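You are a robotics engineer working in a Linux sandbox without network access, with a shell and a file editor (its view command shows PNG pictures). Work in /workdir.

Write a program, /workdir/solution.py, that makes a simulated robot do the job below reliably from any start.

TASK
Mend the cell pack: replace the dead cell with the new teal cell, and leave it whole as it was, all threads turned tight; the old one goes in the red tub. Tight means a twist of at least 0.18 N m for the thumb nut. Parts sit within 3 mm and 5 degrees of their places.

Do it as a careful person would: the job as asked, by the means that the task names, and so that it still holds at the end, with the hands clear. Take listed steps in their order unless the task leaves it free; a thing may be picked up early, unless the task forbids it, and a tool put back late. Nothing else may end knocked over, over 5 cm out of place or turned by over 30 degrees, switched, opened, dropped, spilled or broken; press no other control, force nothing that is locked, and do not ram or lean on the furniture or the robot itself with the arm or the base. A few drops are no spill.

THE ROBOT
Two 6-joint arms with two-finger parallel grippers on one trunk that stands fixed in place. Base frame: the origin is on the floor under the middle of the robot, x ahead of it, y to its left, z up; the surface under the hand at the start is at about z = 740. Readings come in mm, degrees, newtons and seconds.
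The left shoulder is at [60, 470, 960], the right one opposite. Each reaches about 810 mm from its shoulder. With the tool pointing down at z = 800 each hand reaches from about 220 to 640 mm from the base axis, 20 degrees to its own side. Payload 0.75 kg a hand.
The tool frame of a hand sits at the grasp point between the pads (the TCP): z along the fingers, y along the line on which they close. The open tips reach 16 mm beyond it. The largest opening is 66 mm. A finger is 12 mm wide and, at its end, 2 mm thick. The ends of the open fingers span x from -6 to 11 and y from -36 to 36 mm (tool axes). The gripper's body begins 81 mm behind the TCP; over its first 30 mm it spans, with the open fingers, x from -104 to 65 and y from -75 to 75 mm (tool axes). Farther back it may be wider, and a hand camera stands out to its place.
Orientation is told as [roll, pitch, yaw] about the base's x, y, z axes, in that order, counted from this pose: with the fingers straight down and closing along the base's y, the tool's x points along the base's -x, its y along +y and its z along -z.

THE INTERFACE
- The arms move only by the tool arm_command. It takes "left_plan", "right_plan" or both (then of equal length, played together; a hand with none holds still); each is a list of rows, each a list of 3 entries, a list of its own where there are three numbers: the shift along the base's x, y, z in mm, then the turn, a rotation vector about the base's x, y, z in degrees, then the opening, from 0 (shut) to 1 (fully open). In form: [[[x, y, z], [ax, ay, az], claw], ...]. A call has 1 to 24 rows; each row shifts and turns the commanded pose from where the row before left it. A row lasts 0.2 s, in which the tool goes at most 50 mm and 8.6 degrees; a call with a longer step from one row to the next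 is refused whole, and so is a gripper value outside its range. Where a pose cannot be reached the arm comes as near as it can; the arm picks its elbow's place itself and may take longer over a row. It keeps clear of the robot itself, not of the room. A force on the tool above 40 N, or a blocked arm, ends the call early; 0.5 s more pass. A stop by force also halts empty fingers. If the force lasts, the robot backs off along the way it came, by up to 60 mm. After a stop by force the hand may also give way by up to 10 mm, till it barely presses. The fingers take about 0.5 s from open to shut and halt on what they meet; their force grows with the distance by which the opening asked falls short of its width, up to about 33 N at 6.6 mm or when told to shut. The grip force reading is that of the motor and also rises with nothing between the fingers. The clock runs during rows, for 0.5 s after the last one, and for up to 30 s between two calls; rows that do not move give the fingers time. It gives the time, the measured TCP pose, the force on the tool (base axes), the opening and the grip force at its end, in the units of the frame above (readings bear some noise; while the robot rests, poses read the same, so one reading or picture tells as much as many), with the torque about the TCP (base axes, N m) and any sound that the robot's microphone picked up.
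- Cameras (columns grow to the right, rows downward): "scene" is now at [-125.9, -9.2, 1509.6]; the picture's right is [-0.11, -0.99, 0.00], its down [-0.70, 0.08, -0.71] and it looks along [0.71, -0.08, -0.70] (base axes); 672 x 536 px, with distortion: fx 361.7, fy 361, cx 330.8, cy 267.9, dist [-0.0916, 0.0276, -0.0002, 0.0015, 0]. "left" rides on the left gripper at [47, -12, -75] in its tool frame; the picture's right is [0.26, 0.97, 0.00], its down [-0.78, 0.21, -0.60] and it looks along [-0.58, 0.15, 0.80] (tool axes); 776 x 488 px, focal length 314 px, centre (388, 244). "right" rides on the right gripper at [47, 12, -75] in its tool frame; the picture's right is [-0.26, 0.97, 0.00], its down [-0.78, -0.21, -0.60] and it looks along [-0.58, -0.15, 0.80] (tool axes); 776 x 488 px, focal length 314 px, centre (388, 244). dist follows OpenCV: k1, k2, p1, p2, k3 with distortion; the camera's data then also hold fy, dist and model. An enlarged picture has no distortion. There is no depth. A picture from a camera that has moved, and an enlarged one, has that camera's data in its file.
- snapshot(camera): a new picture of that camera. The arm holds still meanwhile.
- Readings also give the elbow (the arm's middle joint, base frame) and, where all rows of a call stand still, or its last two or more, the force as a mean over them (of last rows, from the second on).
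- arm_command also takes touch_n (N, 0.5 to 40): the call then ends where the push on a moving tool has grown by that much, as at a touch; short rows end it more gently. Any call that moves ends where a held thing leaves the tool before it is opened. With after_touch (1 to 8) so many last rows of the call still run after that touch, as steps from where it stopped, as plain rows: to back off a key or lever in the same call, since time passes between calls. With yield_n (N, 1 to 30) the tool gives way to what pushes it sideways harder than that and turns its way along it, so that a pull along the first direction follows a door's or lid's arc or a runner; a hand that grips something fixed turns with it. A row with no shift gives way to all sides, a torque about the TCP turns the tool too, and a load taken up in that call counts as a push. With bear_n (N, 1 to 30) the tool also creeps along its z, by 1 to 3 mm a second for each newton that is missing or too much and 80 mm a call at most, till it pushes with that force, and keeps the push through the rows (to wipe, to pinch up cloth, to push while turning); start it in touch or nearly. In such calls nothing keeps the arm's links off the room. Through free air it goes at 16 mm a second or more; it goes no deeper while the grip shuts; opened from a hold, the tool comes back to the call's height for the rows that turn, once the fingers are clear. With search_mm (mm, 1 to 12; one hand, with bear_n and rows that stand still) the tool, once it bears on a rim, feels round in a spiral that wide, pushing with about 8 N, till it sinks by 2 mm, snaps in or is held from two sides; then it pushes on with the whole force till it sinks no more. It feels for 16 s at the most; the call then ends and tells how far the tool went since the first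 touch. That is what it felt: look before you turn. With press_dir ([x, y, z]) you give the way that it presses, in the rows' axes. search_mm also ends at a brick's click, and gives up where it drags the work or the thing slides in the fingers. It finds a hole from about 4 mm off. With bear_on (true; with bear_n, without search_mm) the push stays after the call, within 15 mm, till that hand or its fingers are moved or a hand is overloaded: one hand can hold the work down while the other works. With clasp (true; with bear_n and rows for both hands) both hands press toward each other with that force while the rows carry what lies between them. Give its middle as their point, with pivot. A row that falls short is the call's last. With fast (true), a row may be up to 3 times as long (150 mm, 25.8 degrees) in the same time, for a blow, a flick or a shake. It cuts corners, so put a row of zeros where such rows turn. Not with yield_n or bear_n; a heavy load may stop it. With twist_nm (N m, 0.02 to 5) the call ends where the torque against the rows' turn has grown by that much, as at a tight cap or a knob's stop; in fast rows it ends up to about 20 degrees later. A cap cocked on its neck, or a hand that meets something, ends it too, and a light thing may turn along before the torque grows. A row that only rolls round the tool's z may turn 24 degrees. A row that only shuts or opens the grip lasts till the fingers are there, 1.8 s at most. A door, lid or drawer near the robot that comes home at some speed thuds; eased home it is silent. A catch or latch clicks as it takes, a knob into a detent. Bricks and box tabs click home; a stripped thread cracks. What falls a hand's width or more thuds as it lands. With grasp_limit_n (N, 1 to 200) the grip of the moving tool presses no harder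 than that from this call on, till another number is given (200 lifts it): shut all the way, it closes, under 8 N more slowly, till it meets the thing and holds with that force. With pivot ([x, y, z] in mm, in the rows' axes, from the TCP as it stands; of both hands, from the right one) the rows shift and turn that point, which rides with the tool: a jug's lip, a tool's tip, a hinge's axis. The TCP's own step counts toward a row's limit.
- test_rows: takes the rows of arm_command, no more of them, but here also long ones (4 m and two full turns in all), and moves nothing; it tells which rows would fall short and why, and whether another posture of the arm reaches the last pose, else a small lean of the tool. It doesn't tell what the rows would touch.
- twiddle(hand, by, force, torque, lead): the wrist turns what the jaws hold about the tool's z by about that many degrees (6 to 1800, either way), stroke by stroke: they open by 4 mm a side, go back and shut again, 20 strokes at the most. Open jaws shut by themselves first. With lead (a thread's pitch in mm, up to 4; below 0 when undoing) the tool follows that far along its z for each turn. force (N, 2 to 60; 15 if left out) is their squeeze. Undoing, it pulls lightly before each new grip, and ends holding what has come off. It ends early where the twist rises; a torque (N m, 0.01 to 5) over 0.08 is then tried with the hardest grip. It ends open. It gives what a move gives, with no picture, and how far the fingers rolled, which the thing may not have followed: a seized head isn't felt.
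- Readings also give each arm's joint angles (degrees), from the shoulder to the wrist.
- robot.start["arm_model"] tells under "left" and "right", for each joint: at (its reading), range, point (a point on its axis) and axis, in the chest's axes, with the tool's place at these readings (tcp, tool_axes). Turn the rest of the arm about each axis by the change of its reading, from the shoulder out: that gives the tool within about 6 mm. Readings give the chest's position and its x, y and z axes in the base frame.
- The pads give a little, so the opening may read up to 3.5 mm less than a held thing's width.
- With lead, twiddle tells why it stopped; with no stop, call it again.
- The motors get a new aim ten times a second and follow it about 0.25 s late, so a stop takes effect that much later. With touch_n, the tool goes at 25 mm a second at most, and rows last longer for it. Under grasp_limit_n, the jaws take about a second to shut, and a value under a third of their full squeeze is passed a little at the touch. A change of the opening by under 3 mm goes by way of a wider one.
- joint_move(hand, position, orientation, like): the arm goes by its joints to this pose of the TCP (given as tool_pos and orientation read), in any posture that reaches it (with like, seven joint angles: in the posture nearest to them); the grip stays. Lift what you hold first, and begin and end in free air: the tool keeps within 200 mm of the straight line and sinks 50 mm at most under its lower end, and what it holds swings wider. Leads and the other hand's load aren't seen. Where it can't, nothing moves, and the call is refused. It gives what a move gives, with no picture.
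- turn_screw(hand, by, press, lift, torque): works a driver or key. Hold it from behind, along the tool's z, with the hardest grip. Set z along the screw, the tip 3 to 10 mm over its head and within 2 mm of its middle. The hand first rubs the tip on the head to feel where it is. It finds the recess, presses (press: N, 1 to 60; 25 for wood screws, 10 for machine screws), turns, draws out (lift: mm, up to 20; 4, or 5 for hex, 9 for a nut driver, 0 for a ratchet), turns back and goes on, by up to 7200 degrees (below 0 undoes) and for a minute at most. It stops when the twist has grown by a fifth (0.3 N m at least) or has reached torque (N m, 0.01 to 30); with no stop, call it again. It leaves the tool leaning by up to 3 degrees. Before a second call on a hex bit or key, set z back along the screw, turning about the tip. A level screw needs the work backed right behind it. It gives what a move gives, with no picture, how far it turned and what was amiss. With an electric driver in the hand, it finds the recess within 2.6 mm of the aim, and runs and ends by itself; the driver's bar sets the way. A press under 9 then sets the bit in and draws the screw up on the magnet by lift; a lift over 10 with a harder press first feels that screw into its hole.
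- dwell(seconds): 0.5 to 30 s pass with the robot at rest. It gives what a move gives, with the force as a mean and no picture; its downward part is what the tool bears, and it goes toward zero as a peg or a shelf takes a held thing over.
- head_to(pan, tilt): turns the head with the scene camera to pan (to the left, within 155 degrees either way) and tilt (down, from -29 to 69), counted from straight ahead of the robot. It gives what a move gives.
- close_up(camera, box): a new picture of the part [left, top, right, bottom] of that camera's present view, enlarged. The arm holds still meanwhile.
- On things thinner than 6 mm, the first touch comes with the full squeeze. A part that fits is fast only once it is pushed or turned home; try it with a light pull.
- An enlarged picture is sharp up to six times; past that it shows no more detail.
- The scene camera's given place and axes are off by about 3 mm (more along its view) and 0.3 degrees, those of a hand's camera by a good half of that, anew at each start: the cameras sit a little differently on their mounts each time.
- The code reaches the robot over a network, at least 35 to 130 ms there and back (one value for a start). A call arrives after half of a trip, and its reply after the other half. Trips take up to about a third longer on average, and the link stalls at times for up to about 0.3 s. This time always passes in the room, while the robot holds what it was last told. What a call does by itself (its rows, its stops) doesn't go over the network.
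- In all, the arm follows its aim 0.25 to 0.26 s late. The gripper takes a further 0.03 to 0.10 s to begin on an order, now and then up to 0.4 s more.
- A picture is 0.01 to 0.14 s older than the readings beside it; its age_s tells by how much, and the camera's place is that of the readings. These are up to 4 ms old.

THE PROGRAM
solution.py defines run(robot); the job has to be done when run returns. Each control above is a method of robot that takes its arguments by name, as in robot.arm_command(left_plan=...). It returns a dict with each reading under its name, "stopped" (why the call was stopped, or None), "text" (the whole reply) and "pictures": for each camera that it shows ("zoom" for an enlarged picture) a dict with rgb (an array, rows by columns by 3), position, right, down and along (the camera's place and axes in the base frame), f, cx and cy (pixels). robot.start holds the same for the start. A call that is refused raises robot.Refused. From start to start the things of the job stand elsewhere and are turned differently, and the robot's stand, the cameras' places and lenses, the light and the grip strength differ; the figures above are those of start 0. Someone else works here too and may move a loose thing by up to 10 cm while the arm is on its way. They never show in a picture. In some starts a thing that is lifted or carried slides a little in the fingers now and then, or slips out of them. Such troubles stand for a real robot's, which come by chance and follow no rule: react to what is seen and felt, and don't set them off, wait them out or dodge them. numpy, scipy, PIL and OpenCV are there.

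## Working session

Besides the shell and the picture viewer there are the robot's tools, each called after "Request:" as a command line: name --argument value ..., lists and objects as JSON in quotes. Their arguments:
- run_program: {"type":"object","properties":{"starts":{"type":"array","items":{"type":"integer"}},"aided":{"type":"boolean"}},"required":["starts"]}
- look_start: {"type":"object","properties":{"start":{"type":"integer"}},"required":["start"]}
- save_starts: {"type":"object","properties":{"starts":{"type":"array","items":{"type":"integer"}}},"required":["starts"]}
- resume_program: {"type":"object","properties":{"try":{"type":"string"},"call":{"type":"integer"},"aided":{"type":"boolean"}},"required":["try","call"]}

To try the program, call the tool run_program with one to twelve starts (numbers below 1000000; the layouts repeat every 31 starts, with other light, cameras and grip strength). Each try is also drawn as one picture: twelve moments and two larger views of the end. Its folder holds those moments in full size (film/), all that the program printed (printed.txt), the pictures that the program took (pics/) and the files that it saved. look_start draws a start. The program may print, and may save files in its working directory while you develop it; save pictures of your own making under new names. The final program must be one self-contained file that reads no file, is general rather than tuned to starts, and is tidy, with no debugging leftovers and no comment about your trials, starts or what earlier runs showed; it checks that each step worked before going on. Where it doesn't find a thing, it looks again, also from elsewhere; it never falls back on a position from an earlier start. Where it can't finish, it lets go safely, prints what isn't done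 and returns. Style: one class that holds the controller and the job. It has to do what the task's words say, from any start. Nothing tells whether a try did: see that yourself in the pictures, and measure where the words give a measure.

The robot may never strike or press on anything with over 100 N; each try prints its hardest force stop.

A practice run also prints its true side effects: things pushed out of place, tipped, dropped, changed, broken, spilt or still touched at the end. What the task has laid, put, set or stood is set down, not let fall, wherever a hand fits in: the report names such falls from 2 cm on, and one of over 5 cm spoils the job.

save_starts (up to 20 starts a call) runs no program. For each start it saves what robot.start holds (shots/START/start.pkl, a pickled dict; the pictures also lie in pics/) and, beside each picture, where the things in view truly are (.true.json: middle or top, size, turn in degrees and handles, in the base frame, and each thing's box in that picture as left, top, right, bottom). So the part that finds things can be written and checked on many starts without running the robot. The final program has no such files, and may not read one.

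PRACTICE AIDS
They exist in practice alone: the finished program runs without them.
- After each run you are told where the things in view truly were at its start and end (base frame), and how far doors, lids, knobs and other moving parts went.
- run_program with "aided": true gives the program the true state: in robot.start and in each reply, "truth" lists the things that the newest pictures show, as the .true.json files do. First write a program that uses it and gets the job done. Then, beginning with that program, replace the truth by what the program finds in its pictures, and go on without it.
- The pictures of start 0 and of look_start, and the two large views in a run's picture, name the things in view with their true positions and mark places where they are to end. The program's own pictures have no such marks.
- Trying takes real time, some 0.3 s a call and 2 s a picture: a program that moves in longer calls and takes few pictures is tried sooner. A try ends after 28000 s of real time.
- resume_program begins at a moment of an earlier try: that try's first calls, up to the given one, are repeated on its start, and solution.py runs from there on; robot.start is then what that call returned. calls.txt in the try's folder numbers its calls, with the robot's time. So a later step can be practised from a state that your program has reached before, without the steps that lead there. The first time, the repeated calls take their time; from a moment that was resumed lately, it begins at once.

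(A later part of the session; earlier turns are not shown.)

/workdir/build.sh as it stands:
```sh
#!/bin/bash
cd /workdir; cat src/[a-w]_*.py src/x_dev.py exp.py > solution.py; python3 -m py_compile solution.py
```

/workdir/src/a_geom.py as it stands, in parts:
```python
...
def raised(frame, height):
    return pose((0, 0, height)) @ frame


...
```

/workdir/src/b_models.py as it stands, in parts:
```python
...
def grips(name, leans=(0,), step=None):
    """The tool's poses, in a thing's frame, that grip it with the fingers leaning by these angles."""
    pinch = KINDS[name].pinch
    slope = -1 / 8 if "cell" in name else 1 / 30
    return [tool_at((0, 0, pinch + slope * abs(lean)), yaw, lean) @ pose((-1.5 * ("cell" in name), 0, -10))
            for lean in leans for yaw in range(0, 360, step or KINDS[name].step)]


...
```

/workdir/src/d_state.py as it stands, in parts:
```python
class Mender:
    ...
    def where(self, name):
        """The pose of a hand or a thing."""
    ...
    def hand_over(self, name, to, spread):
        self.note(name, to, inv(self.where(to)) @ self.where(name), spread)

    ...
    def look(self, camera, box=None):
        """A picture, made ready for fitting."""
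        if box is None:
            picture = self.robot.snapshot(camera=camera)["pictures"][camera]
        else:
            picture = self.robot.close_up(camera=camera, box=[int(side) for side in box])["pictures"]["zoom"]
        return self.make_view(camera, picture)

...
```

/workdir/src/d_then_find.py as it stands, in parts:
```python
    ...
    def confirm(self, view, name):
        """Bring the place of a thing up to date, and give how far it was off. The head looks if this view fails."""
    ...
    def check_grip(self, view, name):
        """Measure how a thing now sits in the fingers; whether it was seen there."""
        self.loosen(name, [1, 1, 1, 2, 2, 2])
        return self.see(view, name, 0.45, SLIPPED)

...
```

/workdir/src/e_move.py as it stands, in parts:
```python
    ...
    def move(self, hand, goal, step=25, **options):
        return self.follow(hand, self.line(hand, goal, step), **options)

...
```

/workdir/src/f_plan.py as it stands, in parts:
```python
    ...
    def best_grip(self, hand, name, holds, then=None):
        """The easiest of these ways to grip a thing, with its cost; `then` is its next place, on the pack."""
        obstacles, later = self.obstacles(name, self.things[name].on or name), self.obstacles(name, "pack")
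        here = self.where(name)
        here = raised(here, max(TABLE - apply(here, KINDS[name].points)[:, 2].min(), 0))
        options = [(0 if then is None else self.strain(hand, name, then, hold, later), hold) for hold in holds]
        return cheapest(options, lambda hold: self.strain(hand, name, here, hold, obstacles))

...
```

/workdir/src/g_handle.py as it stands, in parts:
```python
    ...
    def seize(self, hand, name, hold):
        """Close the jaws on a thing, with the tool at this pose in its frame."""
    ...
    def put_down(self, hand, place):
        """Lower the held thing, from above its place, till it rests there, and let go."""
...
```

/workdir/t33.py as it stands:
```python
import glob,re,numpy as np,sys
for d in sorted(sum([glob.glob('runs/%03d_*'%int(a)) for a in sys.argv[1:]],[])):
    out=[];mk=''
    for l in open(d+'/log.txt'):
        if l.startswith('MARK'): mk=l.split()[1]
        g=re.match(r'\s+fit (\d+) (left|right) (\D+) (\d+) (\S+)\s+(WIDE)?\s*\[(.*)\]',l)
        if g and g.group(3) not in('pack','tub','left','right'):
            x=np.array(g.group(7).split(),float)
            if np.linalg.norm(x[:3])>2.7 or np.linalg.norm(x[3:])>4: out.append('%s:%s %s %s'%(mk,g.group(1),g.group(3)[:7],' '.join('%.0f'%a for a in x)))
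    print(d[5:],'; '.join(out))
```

Request:
run_program --starts '[200,201,202,203,204,205,206,207,208,209,210,211]' --aided true

```text
start 200: the program ran to its end; ended at 1302 s after 611 calls; force stops 0; side effects: none; picture: runs/032_start200/film.png
truly, at the start (base frame, mm): cell pack base middle [442.0, 135.0, 794.0], turned -95.0 degrees; teal cell middle [448.0, 200.0, 785.0], turned -95.0 degrees; teal cell middle [445.0, 174.0, 785.0], turned -95.0 degrees; teal cell middle [443.0, 148.0, 785.0], turned -95.0 degrees; teal cell middle [527.0, -71.0, 772.0], turned -83.0 degrees; teal cell middle [438.0, 96.0, 785.0], turned -95.0 degrees; teal cell middle [436.0, 70.0, 785.0], turned -95.0 degrees; cell spacer middle [442.0, 135.0, 805.0], turned -95.0 degrees; charge board middle [441.0, 135.0, 823.0], turned -95.0 degrees; pack cover middle [442.0, 135.0, 832.0], turned -95.0 degrees; thumb nut middle [451.0, 231.0, 844.0], turned -95.0 degrees; thumb nut middle [433.0, 40.0, 844.0], turned -95.0 degrees; dead cell middle [441.0, 122.0, 785.0], turned -95.0 degrees; red tub top [382.0, -178.0, 744.0], turned -90.0 degrees; reject tub middle [382.0, -178.0, 757.0], turned -90.0 degrees; cell holder middle [537.0, -178.0, 750.0], turned -90.0 degrees
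truly, at the end (base frame, mm): cell pack base middle [436.0, 138.0, 794.0], turned -96.0 degrees; teal cell middle [442.0, 203.0, 785.0], turned -95.0 degrees; teal cell middle [440.0, 177.0, 785.0], turned -96.0 degrees; teal cell middle [438.0, 151.0, 785.0], turned -96.0 degrees; teal cell middle [435.0, 126.0, 785.0], turned -128.0 degrees; teal cell middle [433.0, 99.0, 785.0], turned -96.0 degrees; teal cell middle [430.0, 74.0, 785.0], turned -96.0 degrees; cell spacer middle [436.0, 139.0, 805.0], turned -96.0 degrees; charge board middle [436.0, 138.0, 823.0], turned -96.0 degrees; pack cover middle [436.0, 138.0, 832.0], turned -96.0 degrees; thumb nut middle [446.0, 234.0, 844.0], turned 104.0 degrees; thumb nut middle [427.0, 43.0, 844.0], turned -57.0 degrees; dead cell middle [387.0, -184.0, 753.0], turned 6.0 degrees; red tub top [382.0, -178.0, 744.0], turned -90.0 degrees; spacer ring middle [337.0, 582.0, 760.0], turned -90.0 degrees; turbine casing middle [362.0, 475.0, 762.0], turned 180.0 degrees

start 201: the program ran to its end; ended at 475 s after 229 calls; force stops 0; side effects: none; picture: runs/032_start201/film.png
truly, at the start (base frame, mm): cell pack base middle [453.0, 52.0, 794.0], turned -89.0 degrees; teal cell middle [451.0, 117.0, 785.0], turned -89.0 degrees; teal cell middle [452.0, 91.0, 785.0], turned -89.0 degrees; teal cell middle [452.0, 65.0, 785.0], turned -89.0 degrees; teal cell middle [565.0, -54.0, 772.0], turned 152.0 degrees; teal cell middle [454.0, 13.0, 785.0], turned -89.0 degrees; teal cell middle [454.0, -13.0, 785.0], turned -89.0 degrees; cell spacer middle [453.0, 52.0, 805.0], turned -89.0 degrees; charge board middle [452.0, 52.0, 823.0], turned -89.0 degrees; pack cover middle [453.0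, 52.0, 832.0], turned -89.0 degrees; thumb nut middle [451.0, 148.0, 844.0], turned -89.0 degrees; thumb nut middle [455.0, -44.0, 844.0], turned -89.0 degrees; dead cell middle [453.0, 39.0, 785.0], turned -89.0 degrees; red tub top [382.0, -228.0, 744.0], turned -90.0 degrees; reject tub middle [382.0, -228.0, 757.0], turned -90.0 degrees; turbine casing middle [362.0, 425.0, 762.0], turned 180.0 degrees
truly, at the end (base frame, mm): cell pack base middle [373.0, 139.0, 794.0], turned -88.0 degrees; teal cell middle [370.0, 204.0, 785.0], turned -88.0 degrees; teal cell middle [371.0, 178.0, 785.0], turned -88.0 degrees; teal cell middle [372.0, 152.0, 785.0], turned -88.0 degrees; teal cell middle [292.0, 133.0, 772.0], turned -173.0 degrees; teal cell middle [374.0, 100.0, 785.0], turned -88.0 degrees; teal cell middle [375.0, 74.0, 785.0], turned -88.0 degrees; cell spacer middle [373.0, 139.0, 805.0], turned -88.0 degrees; charge board middle [332.0, 134.0, 752.0], turned -82.0 degrees; pack cover middle [487.0, 265.0, 744.0], turned -45.0 degrees; thumb nut middle [547.0, 293.0, 747.0], turned -143.0 degrees; thumb nut middle [487.0, 142.0, 747.0], turned -95.0 degrees; dead cell middle [373.0, 126.0, 785.0], turned -88.0 degrees; red tub top [382.0, -228.0, 744.0], turned -90.0 degrees; reject tub middle [382.0, -228.0, 757.0], turned -90.0 degrees; spacer ring middle [337.0, 532.0, 760.0], turned -90.0 degrees
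EXC RuntimeError('the board is nowhere to be seen')

start 202: the program ran to its end; ended at 872 s after 432 calls; force stops 0; side effects: none; picture: runs/032_start202/film.png
truly, at the start (base frame, mm): cell pack base middle [472.0, 326.0, 794.0], turned -145.0 degrees; teal cell middle [525.0, 363.0, 785.0], turned -145.0 degrees; teal cell middle [504.0, 348.0, 785.0], turned -145.0 degrees; teal cell middle [483.0, 333.0, 785.0], turned -145.0 degrees; teal cell middle [317.0, 151.0, 772.0], turned -109.0 degrees; teal cell middle [440.0, 303.0, 785.0], turned -145.0 degrees; teal cell middle [419.0, 288.0, 785.0], turned -145.0 degrees; cell spacer middle [472.0, 326.0, 805.0], turned -145.0 degrees; charge board middle [472.0, 326.0, 823.0], turned -145.0 degrees; pack cover middle [472.0, 326.0, 832.0], turned -145.0 degrees; thumb nut middle [551.0, 381.0, 844.0], turned -145.0 degrees; thumb nut middle [394.0, 270.0, 844.0], turned -145.0 degrees; dead cell middle [462.0, 318.0, 785.0], turned -145.0 degrees; red tub top [414.0, -71.0, 744.0], turned -105.0 degrees; reject tub middle [414.0, -71.0, 757.0], turned -105.0 degrees; turbine casing middle [362.0, 575.0, 762.0], turned 180.0 degrees
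truly, at the end (base frame, mm): cell pack base middle [474.0, 326.0, 794.0], turned -145.0 degrees; teal cell middle [527.0, 363.0, 785.0], turned -145.0 degrees; teal cell middle [506.0, 348.0, 785.0], turned -145.0 degrees; teal cell middle [485.0, 333.0, 785.0], turned -145.0 degrees; teal cell middle [464.0, 318.0, 785.0], turned -21.0 degrees; teal cell middle [443.0, 303.0, 785.0], turned -145.0 degrees; teal cell middle [421.0, 289.0, 785.0], turned -145.0 degrees; cell spacer middle [474.0, 326.0, 805.0], turned -145.0 degrees; charge board middle [474.0, 325.0, 823.0], turned -145.0 degrees; pack cover middle [474.0, 325.0, 832.0], turned -145.0 degrees; thumb nut middle [553.0, 381.0, 844.0], turned 124.0 degrees; thumb nut middle [396.0, 270.0, 844.0], turned 128.0 degrees; dead cell middle [423.0, -91.0, 753.0], turned -108.0 degrees; red tub top [414.0, -71.0, 744.0], turned -105.0 degrees; turbine casing middle [362.0, 575.0, 762.0], turned 180.0 degrees; spacer ring middle [337.0, 682.0, 760.0], turned -90.0 degrees

start 203: the program ran to its end; ended at 1047 s after 490 calls; force stops 0; side effects: none; picture: runs/032_start203/film.png
truly, at the start (base frame, mm): cell pack base middle [455.0, 97.0, 794.0], turned -117.0 degrees; teal cell middle [485.0, 154.0, 785.0], turned -117.0 degrees; teal cell middle [473.0, 131.0, 785.0], turned -117.0 degrees; teal cell middle [461.0, 108.0, 785.0], turned -117.0 degrees; teal cell middle [622.0, 148.0, 772.0], turned -23.0 degrees; teal cell middle [437.0, 62.0, 785.0], turned -117.0 degrees; teal cell middle [425.0, 39.0, 785.0], turned -117.0 degrees; cell spacer middle [455.0, 97.0, 805.0], turned -117.0 degrees; charge board middle [455.0, 97.0, 823.0], turned -117.0 degrees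; pack cover middle [455.0, 97.0, 832.0], turned -117.0 degrees; thumb nut middle [499.0, 182.0, 844.0], turned -117.0 degrees; thumb nut middle [411.0, 11.0, 844.0], turned -117.0 degrees; dead cell middle [449.0, 85.0, 785.0], turned -117.0 degrees; red tub top [382.0, -128.0, 744.0], turned -90.0 degrees; reject tub middle [382.0, -128.0, 757.0], turned -90.0 degrees; cell holder middle [537.0, -128.0, 750.0], turned -90.0 degrees
truly, at the end (base frame, mm): cell pack base middle [454.0, 106.0, 794.0], turned -117.0 degrees; teal cell middle [484.0, 163.0, 785.0], turned -117.0 degrees; teal cell middle [472.0, 140.0, 785.0], turned -117.0 degrees; teal cell middle [460.0, 117.0, 785.0], turned -117.0 degrees; teal cell middle [448.0, 94.0, 785.0], turned -1.0 degrees; teal cell middle [436.0, 71.0, 785.0], turned -117.0 degrees; teal cell middle [424.0, 48.0, 785.0], turned -117.0 degrees; cell spacer middle [454.0, 106.0, 805.0], turned -117.0 degrees; charge board middle [453.0, 106.0, 823.0], turned -117.0 degrees; pack cover middle [454.0, 105.0, 832.0], turned -117.0 degrees; thumb nut middle [498.0, 191.0, 844.0], turned 72.0 degrees; thumb nut middle [410.0, 20.0, 844.0], turned 152.0 degrees; dead cell middle [384.0, -150.0, 753.0], turned -2.0 degrees; red tub top [382.0, -128.0, 744.0], turned -90.0 degrees; turbine casing middle [362.0, 525.0, 762.0], turned 180.0 degrees; spacer ring middle [337.0, 632.0, 760.0], turned -90.0 degrees

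start 204: the program ran to its end; ended at 573 s after 262 calls; force stops 0; side effects: none; picture: runs/032_start204/film.png
truly, at the start (base frame, mm): cell pack base middle [560.0, 164.0, 794.0], turned -124.0 degrees; teal cell middle [596.0, 218.0, 785.0], turned -124.0 degrees; teal cell middle [581.0, 196.0, 785.0], turned -124.0 degrees; teal cell middle [567.0, 175.0, 785.0], turned -124.0 degrees; teal cell middle [694.0, -72.0, 772.0], turned -179.0 degrees; teal cell middle [538.0, 132.0, 785.0], turned -124.0 degrees; teal cell middle [523.0, 110.0, 785.0], turned -124.0 degrees; cell spacer middle [560.0, 164.0, 805.0], turned -124.0 degrees; charge board middle [559.0, 164.0, 823.0], turned -124.0 degrees; pack cover middle [560.0, 164.0, 832.0], turned -124.0 degrees; thumb nut middle [613.0, 243.0, 844.0], turned -124.0 degrees; thumb nut middle [506.0, 84.0, 844.0], turned -124.0 degrees; dead cell middle [552.0, 153.0, 785.0], turned -124.0 degrees; red tub top [510.0, -36.0, 744.0], turned 10.0 degrees; reject tub middle [510.0, -36.0, 757.0], turned 10.0 degrees; cell holder middle [637.0, -178.0, 750.0], turned -90.0 degrees
truly, at the end (base frame, mm): cell pack base middle [496.0, 185.0, 794.0], turned -123.0 degrees; teal cell middle [532.0, 239.0, 785.0], turned -123.0 degrees; teal cell middle [518.0, 218.0, 785.0], turned -123.0 degrees; teal cell middle [503.0, 196.0, 785.0], turned -123.0 degrees; teal cell middle [381.0, 163.0, 772.0], turned -173.0 degrees; teal cell middle [475.0, 153.0, 785.0], turned -123.0 degrees; teal cell middle [461.0, 131.0, 785.0], turned -123.0 degrees; cell spacer middle [496.0, 185.0, 805.0], turned -123.0 degrees; charge board middle [497.0, 186.0, 823.0], turned -123.0 degrees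; pack cover middle [402.0, 310.0, 744.0], turned -90.0 degrees; thumb nut middle [566.0, 415.0, 747.0], turned -122.0 degrees; dead cell middle [489.0, 174.0, 785.0], turned -123.0 degrees; red tub top [510.0, -36.0, 744.0], turned 10.0 degrees; turbine cover middle [627.0, 465.0, 751.0], turned 0.0 degrees; turbine casing middle [462.0, 475.0, 762.0], turned -180.0 degrees; leaflet middle [826.0, 182.0, 873.0], turned -85.0 degrees
EXC RuntimeError('the board is nowhere to be seen')

start 205: the program ran to its end; ended at 451 s after 228 calls; force stops 0; side effects: none; picture: runs/032_start205/film.png
truly, at the start (base frame, mm): cell pack base middle [465.0, 160.0, 794.0], turned -62.0 degrees; teal cell middle [435.0, 218.0, 785.0], turned -62.0 degrees; teal cell middle [447.0, 195.0, 785.0], turned -62.0 degrees; teal cell middle [459.0, 172.0, 785.0], turned -62.0 degrees; teal cell middle [668.0, 84.0, 772.0], turned -92.0 degrees; teal cell middle [483.0, 126.0, 785.0], turned -62.0 degrees; teal cell middle [496.0, 103.0, 785.0], turned -62.0 degrees; cell spacer middle [465.0, 160.0, 805.0], turned -62.0 degrees; charge board middle [465.0, 160.0, 823.0], turned -62.0 degrees; pack cover middle [465.0, 160.0, 832.0], turned -62.0 degrees; thumb nut middle [420.0, 245.0, 844.0], turned -62.0 degrees; thumb nut middle [510.0, 75.0, 844.0], turned -62.0 degrees; dead cell middle [471.0, 149.0, 785.0], turned -62.0 degrees; red tub top [432.0, -128.0, 744.0], turned -90.0 degrees; reject tub middle [432.0, -128.0, 757.0], turned -90.0 degrees; cell holder middle [587.0, -128.0, 750.0], turned -90.0 degrees
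truly, at the end (base frame, mm): cell pack base middle [416.0, 208.0, 794.0], turned -62.0 degrees; teal cell middle [386.0, 265.0, 785.0], turned -62.0 degrees; teal cell middle [398.0, 242.0, 785.0], turned -62.0 degrees; teal cell middle [410.0, 219.0, 785.0], turned -62.0 degrees; teal cell middle [349.0, 139.0, 772.0], turned 21.0 degrees; teal cell middle [435.0, 173.0, 785.0], turned -62.0 degrees; teal cell middle [447.0, 150.0, 785.0], turned -62.0 degrees; cell spacer middle [417.0, 208.0, 805.0], turned -62.0 degrees; charge board middle [416.0, 208.0, 823.0], turned -62.0 degrees; pack cover middle [473.0, 255.0, 744.0], turned -68.0 degrees; thumb nut middle [352.0, 64.0, 747.0], turned -160.0 degrees; thumb nut middle [449.0, 101.0, 756.0], turned -146.0 degrees; dead cell middle [422.0, 196.0, 785.0], turned -62.0 degrees; red tub top [432.0, -128.0, 744.0], turned -90.0 degrees; reject tub middle [432.0, -128.0, 757.0], turned -90.0 degrees; spacer ring middle [387.0, 632.0, 760.0], turned -90.0 degrees
EXC RuntimeError('the cover is nowhere to be seen')

start 206: the program ran to its end; ended at 667 s after 340 calls; force stops 1, the hardest at 49 N; side effects: pack cell is still touched; pack cell dead was dropped, not set down; dead cell was let fall 7 cm into its place; picture: runs/032_start206/film.png
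truly, at the start (base frame, mm): cell pack base middle [434.0, 171.0, 794.0], turned -37.0 degrees; teal cell middle [382.0, 210.0, 785.0], turned -37.0 degrees; teal cell middle [403.0, 194.0, 785.0], turned -37.0 degrees; teal cell middle [423.0, 179.0, 785.0], turned -37.0 degrees; teal cell middle [466.0, 26.0, 772.0], turned -141.0 degrees; teal cell middle [465.0, 148.0, 785.0], turned -37.0 degrees; teal cell middle [486.0, 132.0, 785.0], turned -37.0 degrees; cell spacer middle [434.0, 171.0, 805.0], turned -37.0 degrees; charge board middle [434.0, 171.0, 823.0], turned -37.0 degrees; pack cover middle [434.0, 171.0, 832.0], turned -37.0 degrees; thumb nut middle [357.0, 229.0, 844.0], turned -37.0 degrees; thumb nut middle [511.0, 114.0, 844.0], turned -37.0 degrees; dead cell middle [444.0, 163.0, 785.0], turned -37.0 degrees; red tub top [382.0, -78.0, 744.0], turned -90.0 degrees; reject tub middle [382.0, -78.0, 757.0], turned -90.0 degrees; cell holder middle [537.0, -78.0, 750.0], turned -90.0 degrees
truly, at the end (base frame, mm): cell pack base middle [397.0, 190.0, 794.0], turned -37.0 degrees; teal cell middle [345.0, 229.0, 785.0], turned -37.0 degrees; teal cell middle [366.0, 214.0, 785.0], turned -37.0 degrees; teal cell middle [387.0, 198.0, 785.0], turned -37.0 degrees; teal cell middle [396.0, 192.0, 877.0], turned 64.0 degrees; teal cell middle [428.0, 167.0, 785.0], turned -37.0 degrees; teal cell middle [449.0, 151.0, 785.0], turned -37.0 degrees; cell spacer middle [398.0, 190.0, 805.0], turned -37.0 degrees; charge board middle [483.0, 357.0, 745.0], turned -30.0 degrees; pack cover middle [423.0, 241.0, 749.0], turned -37.0 degrees; thumb nut middle [291.0, 114.0, 747.0], turned -105.0 degrees; thumb nut middle [305.0, 53.0, 747.0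], turned -122.0 degrees; dead cell middle [408.0, 182.0, 785.0], turned -35.0 degrees; red tub top [382.0, -78.0, 744.0], turned -90.0 degrees; reject tub middle [382.0, -78.0, 757.0], turned -90.0 degrees; cell holder middle [537.0, -78.0, 750.0], turned -90.0 degrees
EXC LinAlgError('Matrix is not positive definite')

start 207: the program ran to its end; ended at 970 s after 503 calls; force stops 0; side effects: none; picture: runs/032_start207/film.png
truly, at the start (base frame, mm): cell pack base middle [377.0, 39.0, 794.0], turned -76.0 degrees; teal cell middle [361.0, 102.0, 785.0], turned -76.0 degrees; teal cell middle [367.0, 77.0, 785.0], turned -76.0 degrees; teal cell middle [373.0, 52.0, 785.0], turned -76.0 degrees; teal cell middle [548.0, -15.0, 772.0], turned -95.0 degrees; teal cell middle [386.0, 1.0, 785.0], turned -76.0 degrees; teal cell middle [392.0, -24.0, 785.0], turned -76.0 degrees; cell spacer middle [377.0, 39.0, 805.0], turned -76.0 degrees; charge board middle [376.0, 39.0, 823.0], turned -76.0 degrees; pack cover middle [377.0, 39.0, 832.0], turned -76.0 degrees; thumb nut middle [353.0, 132.0, 844.0], turned -76.0 degrees; thumb nut middle [400.0, -54.0, 844.0], turned -76.0 degrees; dead cell middle [380.0, 26.0, 785.0], turned -76.0 degrees; red tub top [382.0, -228.0, 744.0], turned -90.0 degrees; reject tub middle [382.0, -228.0, 757.0], turned -90.0 degrees; cell holder middle [537.0, -228.0, 750.0], turned -90.0 degrees
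truly, at the end (base frame, mm): cell pack base middle [335.0, 127.0, 794.0], turned -76.0 degrees; teal cell middle [319.0, 190.0, 785.0], turned -76.0 degrees; teal cell middle [325.0, 164.0, 785.0], turned -76.0 degrees; teal cell middle [332.0, 139.0, 785.0], turned -76.0 degrees; teal cell middle [338.0, 114.0, 785.0], turned 113.0 degrees; teal cell middle [344.0, 89.0, 785.0], turned -76.0 degrees; teal cell middle [351.0, 64.0, 786.0], turned -76.0 degrees; cell spacer middle [335.0, 126.0, 805.0], turned -76.0 degrees; charge board middle [335.0, 126.0, 823.0], turned -76.0 degrees; pack cover middle [335.0, 127.0, 832.0], turned -76.0 degrees; thumb nut middle [312.0, 220.0, 844.0], turned -176.0 degrees; thumb nut middle [379.0, 293.0, 753.0], turned 158.0 degrees; dead cell middle [376.0, -221.0, 753.0], turned 13.0 degrees; red tub top [382.0, -228.0, 744.0], turned -90.0 degrees; reject tub middle [382.0, -228.0, 757.0], turned -90.0 degrees; spacer ring middle [337.0, 532.0, 760.0], turned -90.0 degrees
EXC RuntimeError('the second nut is nowhere to be seen')

start 208: the program ran to its end; ended at 641 s after 291 calls; force stops 0; side effects: none; picture: runs/032_start208/film.png
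truly, at the start (base frame, mm): cell pack base middle [535.0, 234.0, 794.0], turned -128.0 degrees; teal cell middle [575.0, 285.0, 785.0], turned -128.0 degrees; teal cell middle [543.0, 244.0, 785.0], turned -128.0 degrees; teal cell middle [630.0, -13.0, 781.0], turned 113.0 degrees; teal cell middle [511.0, 203.0, 785.0], turned -128.0 degrees; teal cell middle [495.0, 182.0, 785.0], turned -128.0 degrees; cell spacer middle [535.0, 234.0, 805.0], turned -128.0 degrees; charge board middle [534.0, 234.0, 823.0], turned -128.0 degrees; pack cover middle [535.0, 234.0, 832.0], turned -128.0 degrees; thumb nut middle [594.0, 310.0, 844.0], turned -128.0 degrees; thumb nut middle [476.0, 158.0, 844.0], turned -128.0 degrees; dead cell middle [527.0, 223.0, 785.0], turned -128.0 degrees; red tub top [482.0, -78.0, 744.0], turned -90.0 degrees; reject tub middle [482.0, -78.0, 757.0], turned -90.0 degrees; turbine casing middle [462.0, 575.0, 762.0], turned 180.0 degrees; spacer ring middle [437.0, 682.0, 760.0], turned -90.0 degrees
truly, at the end (base frame, mm): cell pack base middle [534.0, 234.0, 794.0], turned -128.0 degrees; teal cell middle [574.0, 286.0, 785.0], turned -127.0 degrees; teal cell middle [558.0, 265.0, 785.0], turned -127.0 degrees; teal cell middle [542.0, 244.0, 785.0], turned -127.0 degrees; teal cell middle [526.0, 224.0, 785.0], turned -159.0 degrees; teal cell middle [511.0, 203.0, 785.0], turned -127.0 degrees; teal cell middle [495.0, 182.0, 785.0], turned -128.0 degrees; cell spacer middle [535.0, 234.0, 805.0], turned -127.0 degrees; charge board middle [425.0, 283.0, 747.0], turned -138.0 degrees; pack cover middle [485.0, 371.0, 744.0], turned -150.0 degrees; thumb nut middle [531.0, 475.0, 747.0], turned -169.0 degrees; thumb nut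 middle [442.0, 430.0, 747.0], turned -159.0 degrees; dead cell middle [495.0, -95.0, 753.0], turned -162.0 degrees; red tub top [482.0, -78.0, 744.0], turned -90.0 degrees; reject tub middle [482.0, -78.0, 757.0], turned -90.0 degrees; turbine casing middle [462.0, 575.0, 762.0], turned 180.0 degrees
EXC RuntimeError('the board is nowhere to be seen')

start 209: the program ran to its end; ended at 510 s after 249 calls; force stops 0; side effects: none; picture: runs/032_start209/film.png
truly, at the start (base frame, mm): cell pack base middle [549.0, 292.0, 794.0], turned -109.0 degrees; teal cell middle [569.0, 353.0, 785.0], turned -109.0 degrees; teal cell middle [561.0, 329.0, 785.0], turned -109.0 degrees; teal cell middle [553.0, 304.0, 785.0], turned -109.0 degrees; teal cell middle [428.0, 112.0, 772.0], turned -78.0 degrees; teal cell middle [536.0, 255.0, 785.0], turned -109.0 degrees; teal cell middle [528.0, 230.0, 785.0], turned -109.0 degrees; cell spacer middle [549.0, 292.0, 805.0], turned -109.0 degrees; charge board middle [548.0, 292.0, 823.0], turned -109.0 degrees; pack cover middle [549.0, 292.0, 832.0], turned -109.0 degrees; thumb nut middle [579.0, 383.0, 844.0], turned -109.0 degrees; thumb nut middle [518.0, 201.0, 844.0], turned -109.0 degrees; dead cell middle [545.0, 279.0, 785.0], turned -109.0 degrees; red tub top [406.0, -34.0, 744.0], turned 62.0 degrees; reject tub middle [406.0, -34.0, 757.0], turned 62.0 degrees; cell holder middle [537.0, -78.0, 750.0], turned -90.0 degrees
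truly, at the end (base frame, mm): cell pack base middle [549.0, 292.0, 794.0], turned -109.0 degrees; teal cell middle [569.0, 354.0, 785.0], turned -109.0 degrees; teal cell middle [561.0, 329.0, 785.0], turned -109.0 degrees; teal cell middle [553.0, 305.0, 785.0], turned -109.0 degrees; teal cell middle [472.0, 130.0, 749.0], turned -20.0 degrees; teal cell middle [536.0, 255.0, 785.0], turned -109.0 degrees; teal cell middle [528.0, 231.0, 785.0], turned -109.0 degrees; cell spacer middle [549.0, 292.0, 805.0], turned -108.0 degrees; charge board middle [306.0, 161.0, 745.0], turned -90.0 degrees; pack cover middle [380.0, 266.0, 744.0], turned -75.0 degrees; thumb nut middle [443.0, 475.0, 747.0], turned -163.0 degrees; thumb nut middle [425.0, 400.0, 747.0], turned -159.0 degrees; dead cell middle [418.0, -39.0, 753.0], turned 73.0 degrees; red tub top [406.0, -34.0, 744.0], turned 62.0 degrees; reject tub middle [406.0, -34.0, 757.0], turned 62.0 degrees; cell holder middle [537.0, -78.0, 750.0], turned -90.0 degrees
EXC RuntimeError('the new cell cannot be gripped where it is')

start 210: the program ran to its end; ended at 793 s after 366 calls; force stops 0; side effects: none; picture: runs/032_start210/film.png
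truly, at the start (base frame, mm): cell pack base middle [557.0, 221.0, 794.0], turned -52.0 degrees; teal cell middle [517.0, 272.0, 785.0], turned -52.0 degrees; teal cell middle [533.0, 251.0, 785.0], turned -52.0 degrees; teal cell middle [549.0, 231.0, 785.0], turned -52.0 degrees; teal cell middle [516.0, -143.0, 772.0], turned -173.0 degrees; teal cell middle [581.0, 190.0, 785.0], turned -52.0 degrees; teal cell middle [597.0, 169.0, 785.0], turned -52.0 degrees; cell spacer middle [557.0, 221.0, 805.0], turned -52.0 degrees; charge board middle [557.0, 220.0, 823.0], turned -52.0 degrees; pack cover middle [557.0, 221.0, 832.0], turned -52.0 degrees; thumb nut middle [498.0, 296.0, 844.0], turned -52.0 degrees; thumb nut middle [616.0, 145.0, 844.0], turned -52.0 degrees; dead cell middle [565.0, 210.0, 785.0], turned -52.0 degrees; red tub top [432.0, -78.0, 744.0], turned -90.0 degrees; reject tub middle [432.0, -78.0, 757.0], turned -90.0 degrees; cell holder middle [587.0, -78.0, 750.0], turned -90.0 degrees
truly, at the end (base frame, mm): cell pack base middle [460.0, 280.0, 794.0], turned -52.0 degrees; teal cell middle [419.0, 331.0, 785.0], turned -52.0 degrees; teal cell middle [436.0, 310.0, 785.0], turned -52.0 degrees; teal cell middle [452.0, 290.0, 785.0], turned -52.0 degrees; teal cell middle [468.0, 270.0, 785.0], turned -44.0 degrees; teal cell middle [484.0, 249.0, 785.0], turned -52.0 degrees; teal cell middle [500.0, 229.0, 785.0], turned -52.0 degrees; cell spacer middle [460.0, 279.0, 805.0], turned -52.0 degrees; charge board middle [414.0, 247.0, 747.0], turned -48.0 degrees; pack cover middle [546.0, 385.0, 744.0], turned -30.0 degrees; thumb nut middle [543.0, 464.0, 747.0], turned -118.0 degrees; thumb nut middle [533.0, 301.0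, 747.0], turned -106.0 degrees; dead cell middle [433.0, -99.0, 753.0], turned -5.0 degrees; red tub top [432.0, -78.0, 744.0], turned -90.0 degrees; turbine casing middle [412.0, 575.0, 762.0], turned 180.0 degrees; turbine cover middle [577.0, 565.0, 751.0], turned 0.0 degrees
EXC RuntimeError('the board cannot be gripped where it is')

start 211: the program ran to its end; ended at 136 s after 71 calls; force stops 0; side effects: none; picture: runs/032_start211/film.png
truly, at the start (base frame, mm): cell pack base middle [393.0, 129.0, 794.0], turned -122.0 degrees; teal cell middle [427.0, 184.0, 785.0], turned -122.0 degrees; teal cell middle [413.0, 162.0, 785.0], turned -122.0 degrees; teal cell middle [400.0, 140.0, 785.0], turned -122.0 degrees; teal cell middle [573.0, 160.0, 772.0], turned -98.0 degrees; teal cell middle [372.0, 96.0, 785.0], turned -122.0 degrees; teal cell middle [358.0, 74.0, 785.0], turned -122.0 degrees; cell spacer middle [393.0, 129.0, 805.0], turned -122.0 degrees; charge board middle [392.0, 129.0, 823.0], turned -122.0 degrees; pack cover middle [393.0, 129.0, 832.0], turned -122.0 degrees; thumb nut middle [443.0, 211.0, 844.0], turned -122.0 degrees; thumb nut middle [342.0, 48.0, 844.0], turned -122.0 degrees; dead cell middle [386.0, 118.0, 785.0], turned -122.0 degrees; red tub top [382.0, -128.0, 744.0], turned -90.0 degrees; reject tub middle [382.0, -128.0, 757.0], turned -90.0 degrees; cell holder middle [537.0, -128.0, 750.0], turned -90.0 degrees
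truly, at the end (base frame, mm): cell pack base middle [393.0, 129.0, 794.0], turned -122.0 degrees; teal cell middle [427.0, 184.0, 785.0], turned -122.0 degrees; teal cell middle [413.0, 162.0, 785.0], turned -122.0 degrees; teal cell middle [400.0, 140.0, 785.0], turned -122.0 degrees; teal cell middle [594.0, 194.0, 749.0], turned -32.0 degrees; teal cell middle [372.0, 96.0, 785.0], turned -122.0 degrees; teal cell middle [358.0, 74.0, 785.0], turned -122.0 degrees; cell spacer middle [393.0, 129.0, 805.0], turned -122.0 degrees; charge board middle [392.0, 129.0, 823.0], turned -122.0 degrees; pack cover middle [393.0, 129.0, 832.0], turned -122.0 degrees; thumb nut middle [443.0, 211.0, 844.0], turned -122.0 degrees; thumb nut middle [342.0, 48.0, 844.0], turned -122.0 degrees; dead cell middle [386.0, 118.0, 785.0], turned -122.0 degrees; red tub top [382.0, -128.0, 744.0], turned -90.0 degrees; leaflet middle [784.0, 187.0, 873.0], turned -76.0 degrees; turbine cover middle [527.0, 515.0, 751.0], turned 0.0 degrees
EXC RuntimeError('the new cell cannot be gripped where it is')
```

```bash
cd /workdir; for d in runs/032_*; do echo "== $d"; grep "  !\|trying again\|Error" $d/log.txt | grep -v "torque grew\|FOUND pack\|FOUND tub\|slipped from\|FOUND dead cell False" | tail -n +2 | sed 's/  */ /g; s/\.0//g' | cut -c1-170 | uniq | head -12; done
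```

```text
== runs/032_start200
 ! DROP first nut at [425. 256. 873.] in pack [-96. 1. 133.]
 ! FOUND first nut ('pack', [-96, 0, 102], 0) true [([-99, -2, 110], 0), ([93, -0, 104], 0)]
 ! 118 arm_command stopped in row 11 (left hand): the held thing left the tool; the commanded pose is now the measured one []
the left arm was stopped in row 11 (left hand): the held thing left the tool; the commanded pose is now the measured one; trying again
 ! DROP second nut at [467. 127. 876.] in pack [ 23. 52. 136.]
 ! 222 arm_command None ['heard: thud']
 ! FOUND second nut (None, [22, 55, 0], 0) true [([-266, 145, 7], 0), ([20, 53, 7], 0)]
the board is not where it was; trying again
 ! FOUND board (None, [-97, -135, 0], 0) true [([-98, -139, 5], 0)]
 ! DROP board at [294. 261. 802.] in pack [ -94. -133. 62.]
 ! FOUND board (None, [-99, -132, 0], 0) true [([-100, -136, 5], 0)]
== runs/032_start201
 ! 193 arm_command stopped in row 3 (left hand): the held thing left the tool; the commanded pose is now the measured one []
 ! FOUND board ('pack', [0, 0, 78], 0) true [([4, -40, 12], 156)]
 raise RuntimeError("the %s is nowhere to be seen" % name)
RuntimeError: the board is nowhere to be seen
== runs/032_start202
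 ! DROP second nut at [392. 191. 880.] in pack [143. 64. 140.]
 ! 106 arm_command None ['heard: thud']
 ! FOUND second nut (None, [143, 65, 1], 0) true [([257, 134, 7], 0), ([141, 65, 7], 0)]
 ! DROP board at [427. 428. 793.] in pack [ -22. -109. 53.]
 ! FOUND board (None, [-23, -107, 1], 0) true [([-24, -107, 5], 0)]
 ! 232 arm_command stopped in row 8 (left hand): the held thing left the tool; the commanded pose is now the measured one []
 ! FOUND board (None, [-22, -101, 1], 0) true [([-23, -101, 5], 0)]
== runs/032_start203
 ! DROP cover at [436. 204. 877.] in pack [-67. -25. 137.]
 ! FOUND cover (None, [-64, -87, 4], 1) true [([-64, -81, 10], 5)]
 ! DROP board at [427. 134. 827.] in pack [-0. -1. 87.]
 ! FOUND board ('pack', [-0, 0, 78], 0) true [([-1, 5, 83], 0)]
 ! DROP second nut at [545. 309. 848.] in pack [-208. 23. 108.]
 ! 400 arm_command None ['heard: thud']
 ! FOUND second nut (None, [-208, 23, -0], 0) true [([-97, 7, 104], 0), ([-208, 30, 7], 0)]
== runs/032_start204
 ! DROP cover at [495. 184. 839.] in pack [ 0. 0. 99.]
 ! FOUND cover ('pack', [-0, -0, 88], 0) true [([2, -1, 92], 0)]
 ! DROP board at [495. 183. 863.] in pack [ 0. 0. 123.]
 ! FOUND board (None, [180, -34, 0], 0) true [([3, -0, 83], 0)]
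 raise RuntimeError("the %s is nowhere to be seen" % name)
RuntimeError: the board is nowhere to be seen
== runs/032_start205
 ! DROP second nut at [450. 105. 877.] in pack [109. -22. 137.]
 ! 144 arm_command None ['heard: thud']
 ! FOUND second nut (None, [110, -17, 0], 0) true [([98, -127, 7], 0), ([111, -24, 16], 0)]
 ! DROP cover at [442. 223. 875.] in pack [ 0. 28. 135.]
 ! FOUND cover (None, [-18, 74, 0], 0) true [([-13, 69, 4], 180)]
 raise RuntimeError("the %s is nowhere to be seen" % name)
RuntimeError: the cover is nowhere to be seen
== runs/032_start206
 ! DROP cover at [417. 229. 874.] in pack [ -7. 44. 134.]
 ! FOUND cover (None, [-0, 55, 4], 0) true [([-10, 57, 9], 16)]
 ! DROP dead cell at [407. 181. 833.] in pack [14. -0. 93.]
 ! DROP new cell at [388. 134. 873.] in pack [ 27. -49. 133.]
 ! FOUND new cell (None, [27, -43, 8], 90) true [([25, -76, 9], 90)]
 ! 334 arm_command stopped in row 12 (left hand): the force on the tool passed its limit at 49 N (the readings are from after the stop); the commanded pose is now the mea
the left arm was stopped in row 12 (left hand): the force on the tool passed its limit at 49 N (the readings are from after the stop); the commanded pose is now the measu
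 raise LinAlgError("Matrix is not positive definite")
numpy.linalg.LinAlgError: Matrix is not positive definite
== runs/032_start207
 ! DROP new cell at [554. -14. 867.] in pack [190. 175. 127.]
 ! 50 arm_command None ['heard: thud']
 ! FOUND new cell (None, [186, 175, 8], 90) true [([217, 164, 9], 90)]
 ! DROP board at [484. 231. 871.] in pack [-61. 171. 131.]
 ! 304 arm_command None ['heard: thud']
 ! FOUND board (None, [-63, 171, -0], 0) true [([-60, 168, 5], 0)]
 ! DROP second nut at [386. 309. 844.] in pack [-161. 92. 104.]
 ! 454 arm_command None ['heard: thud']
 ! FOUND second nut (None, [-339, 167, 0], 0) true [([-93, -1, 104], 0), ([-148, 82, 13], 90)]
 raise RuntimeError("the %s is nowhere to be seen" % name)
RuntimeError: the second nut is nowhere to be seen
== runs/032_start208
 ! DROP cover at [537. 233. 843.] in pack [ -0. -1. 103.]
 ! FOUND cover ('pack', [-0, -0, 88], 0) true [([-0, 1, 92], 0)]
 ! 257 arm_command None ['heard: thud']
 ! FOUND board (None, [-32, 91, 139], 1) true [([-28, 118, 7], 175)]
 raise RuntimeError("the %s is nowhere to be seen" % name)
RuntimeError: the board is nowhere to be seen
== runs/032_start209
 ! DROP board at [547. 292. 847.] in pack [ -0. -0. 107.]
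 ! FOUND board ('pack', [-0, 0, 78], 0) true [([-0, 0, 83], 0)]
 ! DROP new cell at [491. 183. 873.] in pack [121. -19. 133.]
 ! 216 arm_command None ['heard: thud']
 ! FOUND new cell (None, [143, -19, 8], 90) true [([177, -20, 9], 90)]
the new cell cannot be gripped where it is; trying again
 ! FOUND new cell (None, [209, -22, 8], 90) true [([177, -20, 9], 90)]
the new cell cannot be gripped where it is; trying again
 ! FOUND new cell (None, [209, -22, 8], 90) true [([177, -20, 9], 90)]
the new cell cannot be gripped where it is; trying again
 ! FOUND new cell (None, [209, -22, 8], 90) true [([177, -20, 9], 90)]
the new cell cannot be gripped where it is; trying again
== runs/032_start210
 ! DROP new cell at [ 516. -142. 836.] in pack [ 367. -217. 96.]
 ! FOUND new cell (None, [372, -223, 9], 90) true [([377, -253, 9], 90)]
 ! DROP second nut at [533. 301. 880.] in pack [ 29. 70. 140.]
 ! 186 arm_command None ['heard: thud']
 ! FOUND second nut (None, [29, 71, 0], 0) true [([-93, 179, 7], 0), ([29, 71, 7], 0)]
 ! DROP board at [424. 252. 872.] in pack [ -1. -45. 132.]
 ! 318 arm_command None ['heard: thud']
 ! FOUND board (None, [-3, -54, 0], 0) true [([-3, -56, 7], 20)]
the board cannot be gripped where it is; trying again
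 ! FOUND board (None, [-3, -55, 1], 0) true [([-3, -56, 7], 20)]
the board cannot be gripped where it is; trying again
 ! FOUND board (None, [-3, -54, 1], 0) true [([-3, -56, 7], 20)]
== runs/032_start211
 ! DROP new cell at [571. 158. 796.] in pack [ 122. -137. 56.]
 ! FOUND new cell (None, [129, -138, 8], 90) true [([165, -138, 9], 90)]
the new cell cannot be gripped where it is; trying again
 ! FOUND new cell (None, [129, -137, 7], 90) true [([165, -138, 9], 90)]
the new cell cannot be gripped where it is; trying again
 ! FOUND new cell (None, [129, -138, 7], 90) true [([165, -138, 9], 90)]
the new cell cannot be gripped where it is; trying again
 ! FOUND new cell (None, [129, -138, 8], 90) true [([165, -138, 9], 90)]
the new cell cannot be gripped where it is; trying again
 ! FOUND new cell (None, [129, -138, 7], 90) true [([165, -138, 9], 90)]
the new cell cannot be gripped where it is; trying again
 raise RuntimeError(str(mishap))
```

```bash
cd /workdir && ./lg 32_201 | grep -B9 -A2 "! 193" | cut -c1-130; sed -n '186,194p' runs/032_start201/calls.txt | tr '\n' ';'; echo; echo; ./lg 32_202 | grep -B7 -A1 "! 232" | cut -c1-130; sed -n '228,233p' runs/032_start202/calls.txt | tr '\n' ';'; echo; echo;  ./lg 32_208 | grep -B9 -A2 "! 257" | cut -c1-130;  sed -n '251,258p' runs/032_start208/calls.txt | tr '\n' ';'; echo; python3 t33.py 32 | grep "201\|202\|208" | cut -c1-300
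```

```text
 settle 177 0 [-1.8 0.7 -1.1] [-1.8 0.7 -1.1 0.2 0.3 -0.1]
 fit 182 left cover 426 1.00 [0.4 0. -0.2 -0. -0. -0.]
MARK 7 take off the board 182 t 398.3
 fit 186 left pack 275 0.84 [-0.3 0.1 0.1 0. -0. 0.1]
 fit 188 left pack 339 0.89 [0.1 -0.2 0.1 0. 0. -0.]
 fit 188 left board 137 0.84 [-0. 0. 0. 0. 0. 0.]
 settle 189 1 [-1.3 -1.1 -1.1] [0. -0.9 -1.2 -0.2 -0.4 -0.2]
 descend 190 left [372. 141. 834.] yaw -88 lean 0 [46. 30. 92. 2. 59. -36.] 0.0s
 seize 191 27.3 33.3 3.3s
 ! 193 arm_command stopped in row 3 (left hand): the held thing left the tool; the commanded pose is now the measured one []
the board has slipped from the fingers; trying again
 fit 197 left pack 262 0.80 [-0.1 0.5 0.1 0. 0. -0.1]
186 404.4 s snapshot;187 406.9 s arm_command;188 407.0 s snapshot;189 410.8 s arm_command;190 412.2 s arm_command;191 413.5 s arm_command;192 416.3 s arm_command;193 417.8 s arm_command;194 419.0 s arm_command;

 ! FOUND board (None, [-23.0, -107.0, 1.0], 0) true [([-24.0, -107.0, 5.0], 0)]
 fit 226 left board 77 0.78 [-0.3 -1. -0.4 -0.1 -0. -0.6]
 fit 228 left board 118 0.77 [0.2 -0.3 -0.5 0.1 0.1 -0.3]
 settle 229 0 [0. 0.3 -1.4] [0. 0.3 -1.4 0.1 0.2 0.1]
 descend 229 left [428. 428. 756.] yaw 30 lean 0 [6. 28. 116. 2. 36. 37.] 0.0s
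 fit 231 left board 139 0.69 WIDE [0.3 0.2 0.4 1.5 -0.1 -0.]
 seize 231 27.1 32.3 2.1s
 ! 232 arm_command stopped in row 8 (left hand): the held thing left the tool; the commanded pose is now the measured one []
the board has slipped from the fingers; trying again
228 460.5 s snapshot;229 462.9 s arm_command;230 464.1 s arm_command;231 464.2 s snapshot;232 467.2 s arm_command;233 468.8 s arm_command;

 fit 247 left pack 270 0.69 [-0.3 0. -0.1 -0.1 0. -0.]
 fit 247 left new cell 27 0.94 [-0. 0.1 -0.1 -0.1 -0. -0.]
MARK 10 fit the board 247 t 573.3
 fit 251 left board 52 0.65 [-0.4 -0.4 -0. -0. 0. 0.]
 fit 253 left board 57 0.53 [0.3 0.2 0. 0. 0. -0.1]
 settle 254 0 [0.1 0.4 -1.4] [0.1 0.4 -1.4 -0.1 -0. 0.3]
 descend 254 left [441. 263. 756.] yaw 45 lean 0 [30. 36. 100. -4. 45. 74.] 0.0s
 fit 256 left board 73 0.58 [0.4 -1.4 1.6 0.3 1.2 0.5]
 seize 256 27.2 32.4 2.7s
 ! 257 arm_command None ['heard: thud']
the board has slipped from the fingers; trying again
 ! FOUND board (None, [-32.0, 91.0, 139.0], 1) true [([-28.0, 118.0, 7.0], 175)]
251 580.3 s snapshot;252 583.0 s arm_command;253 583.1 s snapshot;254 585.8 s arm_command;255 587.0 s arm_command;256 587.0 s snapshot;257 590.8 s arm_command;258 592.0 s arm_command;
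032_start201 7:197 board 0 -0 -20 -1 0 0
032_start202 
032_start205 5:171 second  -1 9 -1 -0 0 0; 5:171 second  1 -9 -1 0 0 0; 5:173 second  0 14 0 -0 0 0; 5:173 second  -0 -14 0 0 -0 0; 5:173 second  0 14 0 -0 0 0; 6:191 cover -1 -0 -4 2 -1 -1; 6:202 cover -5 18 -2 0 -0 -19; 6:202 cover 9 -19 -1 -0 0 -19; 6:212 cover 10 -0 0 0 0 -0; 6:212 cover -10 0 0
032_start208 3:26 new cel -0 -8 2 -0 -0 -0; 3:39 new cel -3 -0 3 0 -0 -0; 3:56 new cel -2 -1 -2 -0 0 0
```

```bash
cd /workdir && cat > exp.py <<'E'
RESUME=('032_start208',247)
def experiment(m):
    h=m.main; name='board'
    for k in range(4):
        m.seize(h,name,m.best_grip(h,name,grips(name),m.where('pack')@m.places[name])[1]); place=m.where(name)
        m.hand_over(name,h,[1]*6)
        for i in range(6):
            m.move(h,raised(m.where(h),22),15); m.check_grip(m.look(h),name); T=inv(m.where(name))@m.where(h)
            print('HOLD',k,i,T[:3,3],57.3*T[:2,2],m.reading[h+'_opening'])
        m.put_down(h,place); m.confirm(m.look(h),name)
E
./build.sh; ./fv 32 2 1 208:256 202:231 201:188board 208:253
```

```text
(no output)
```

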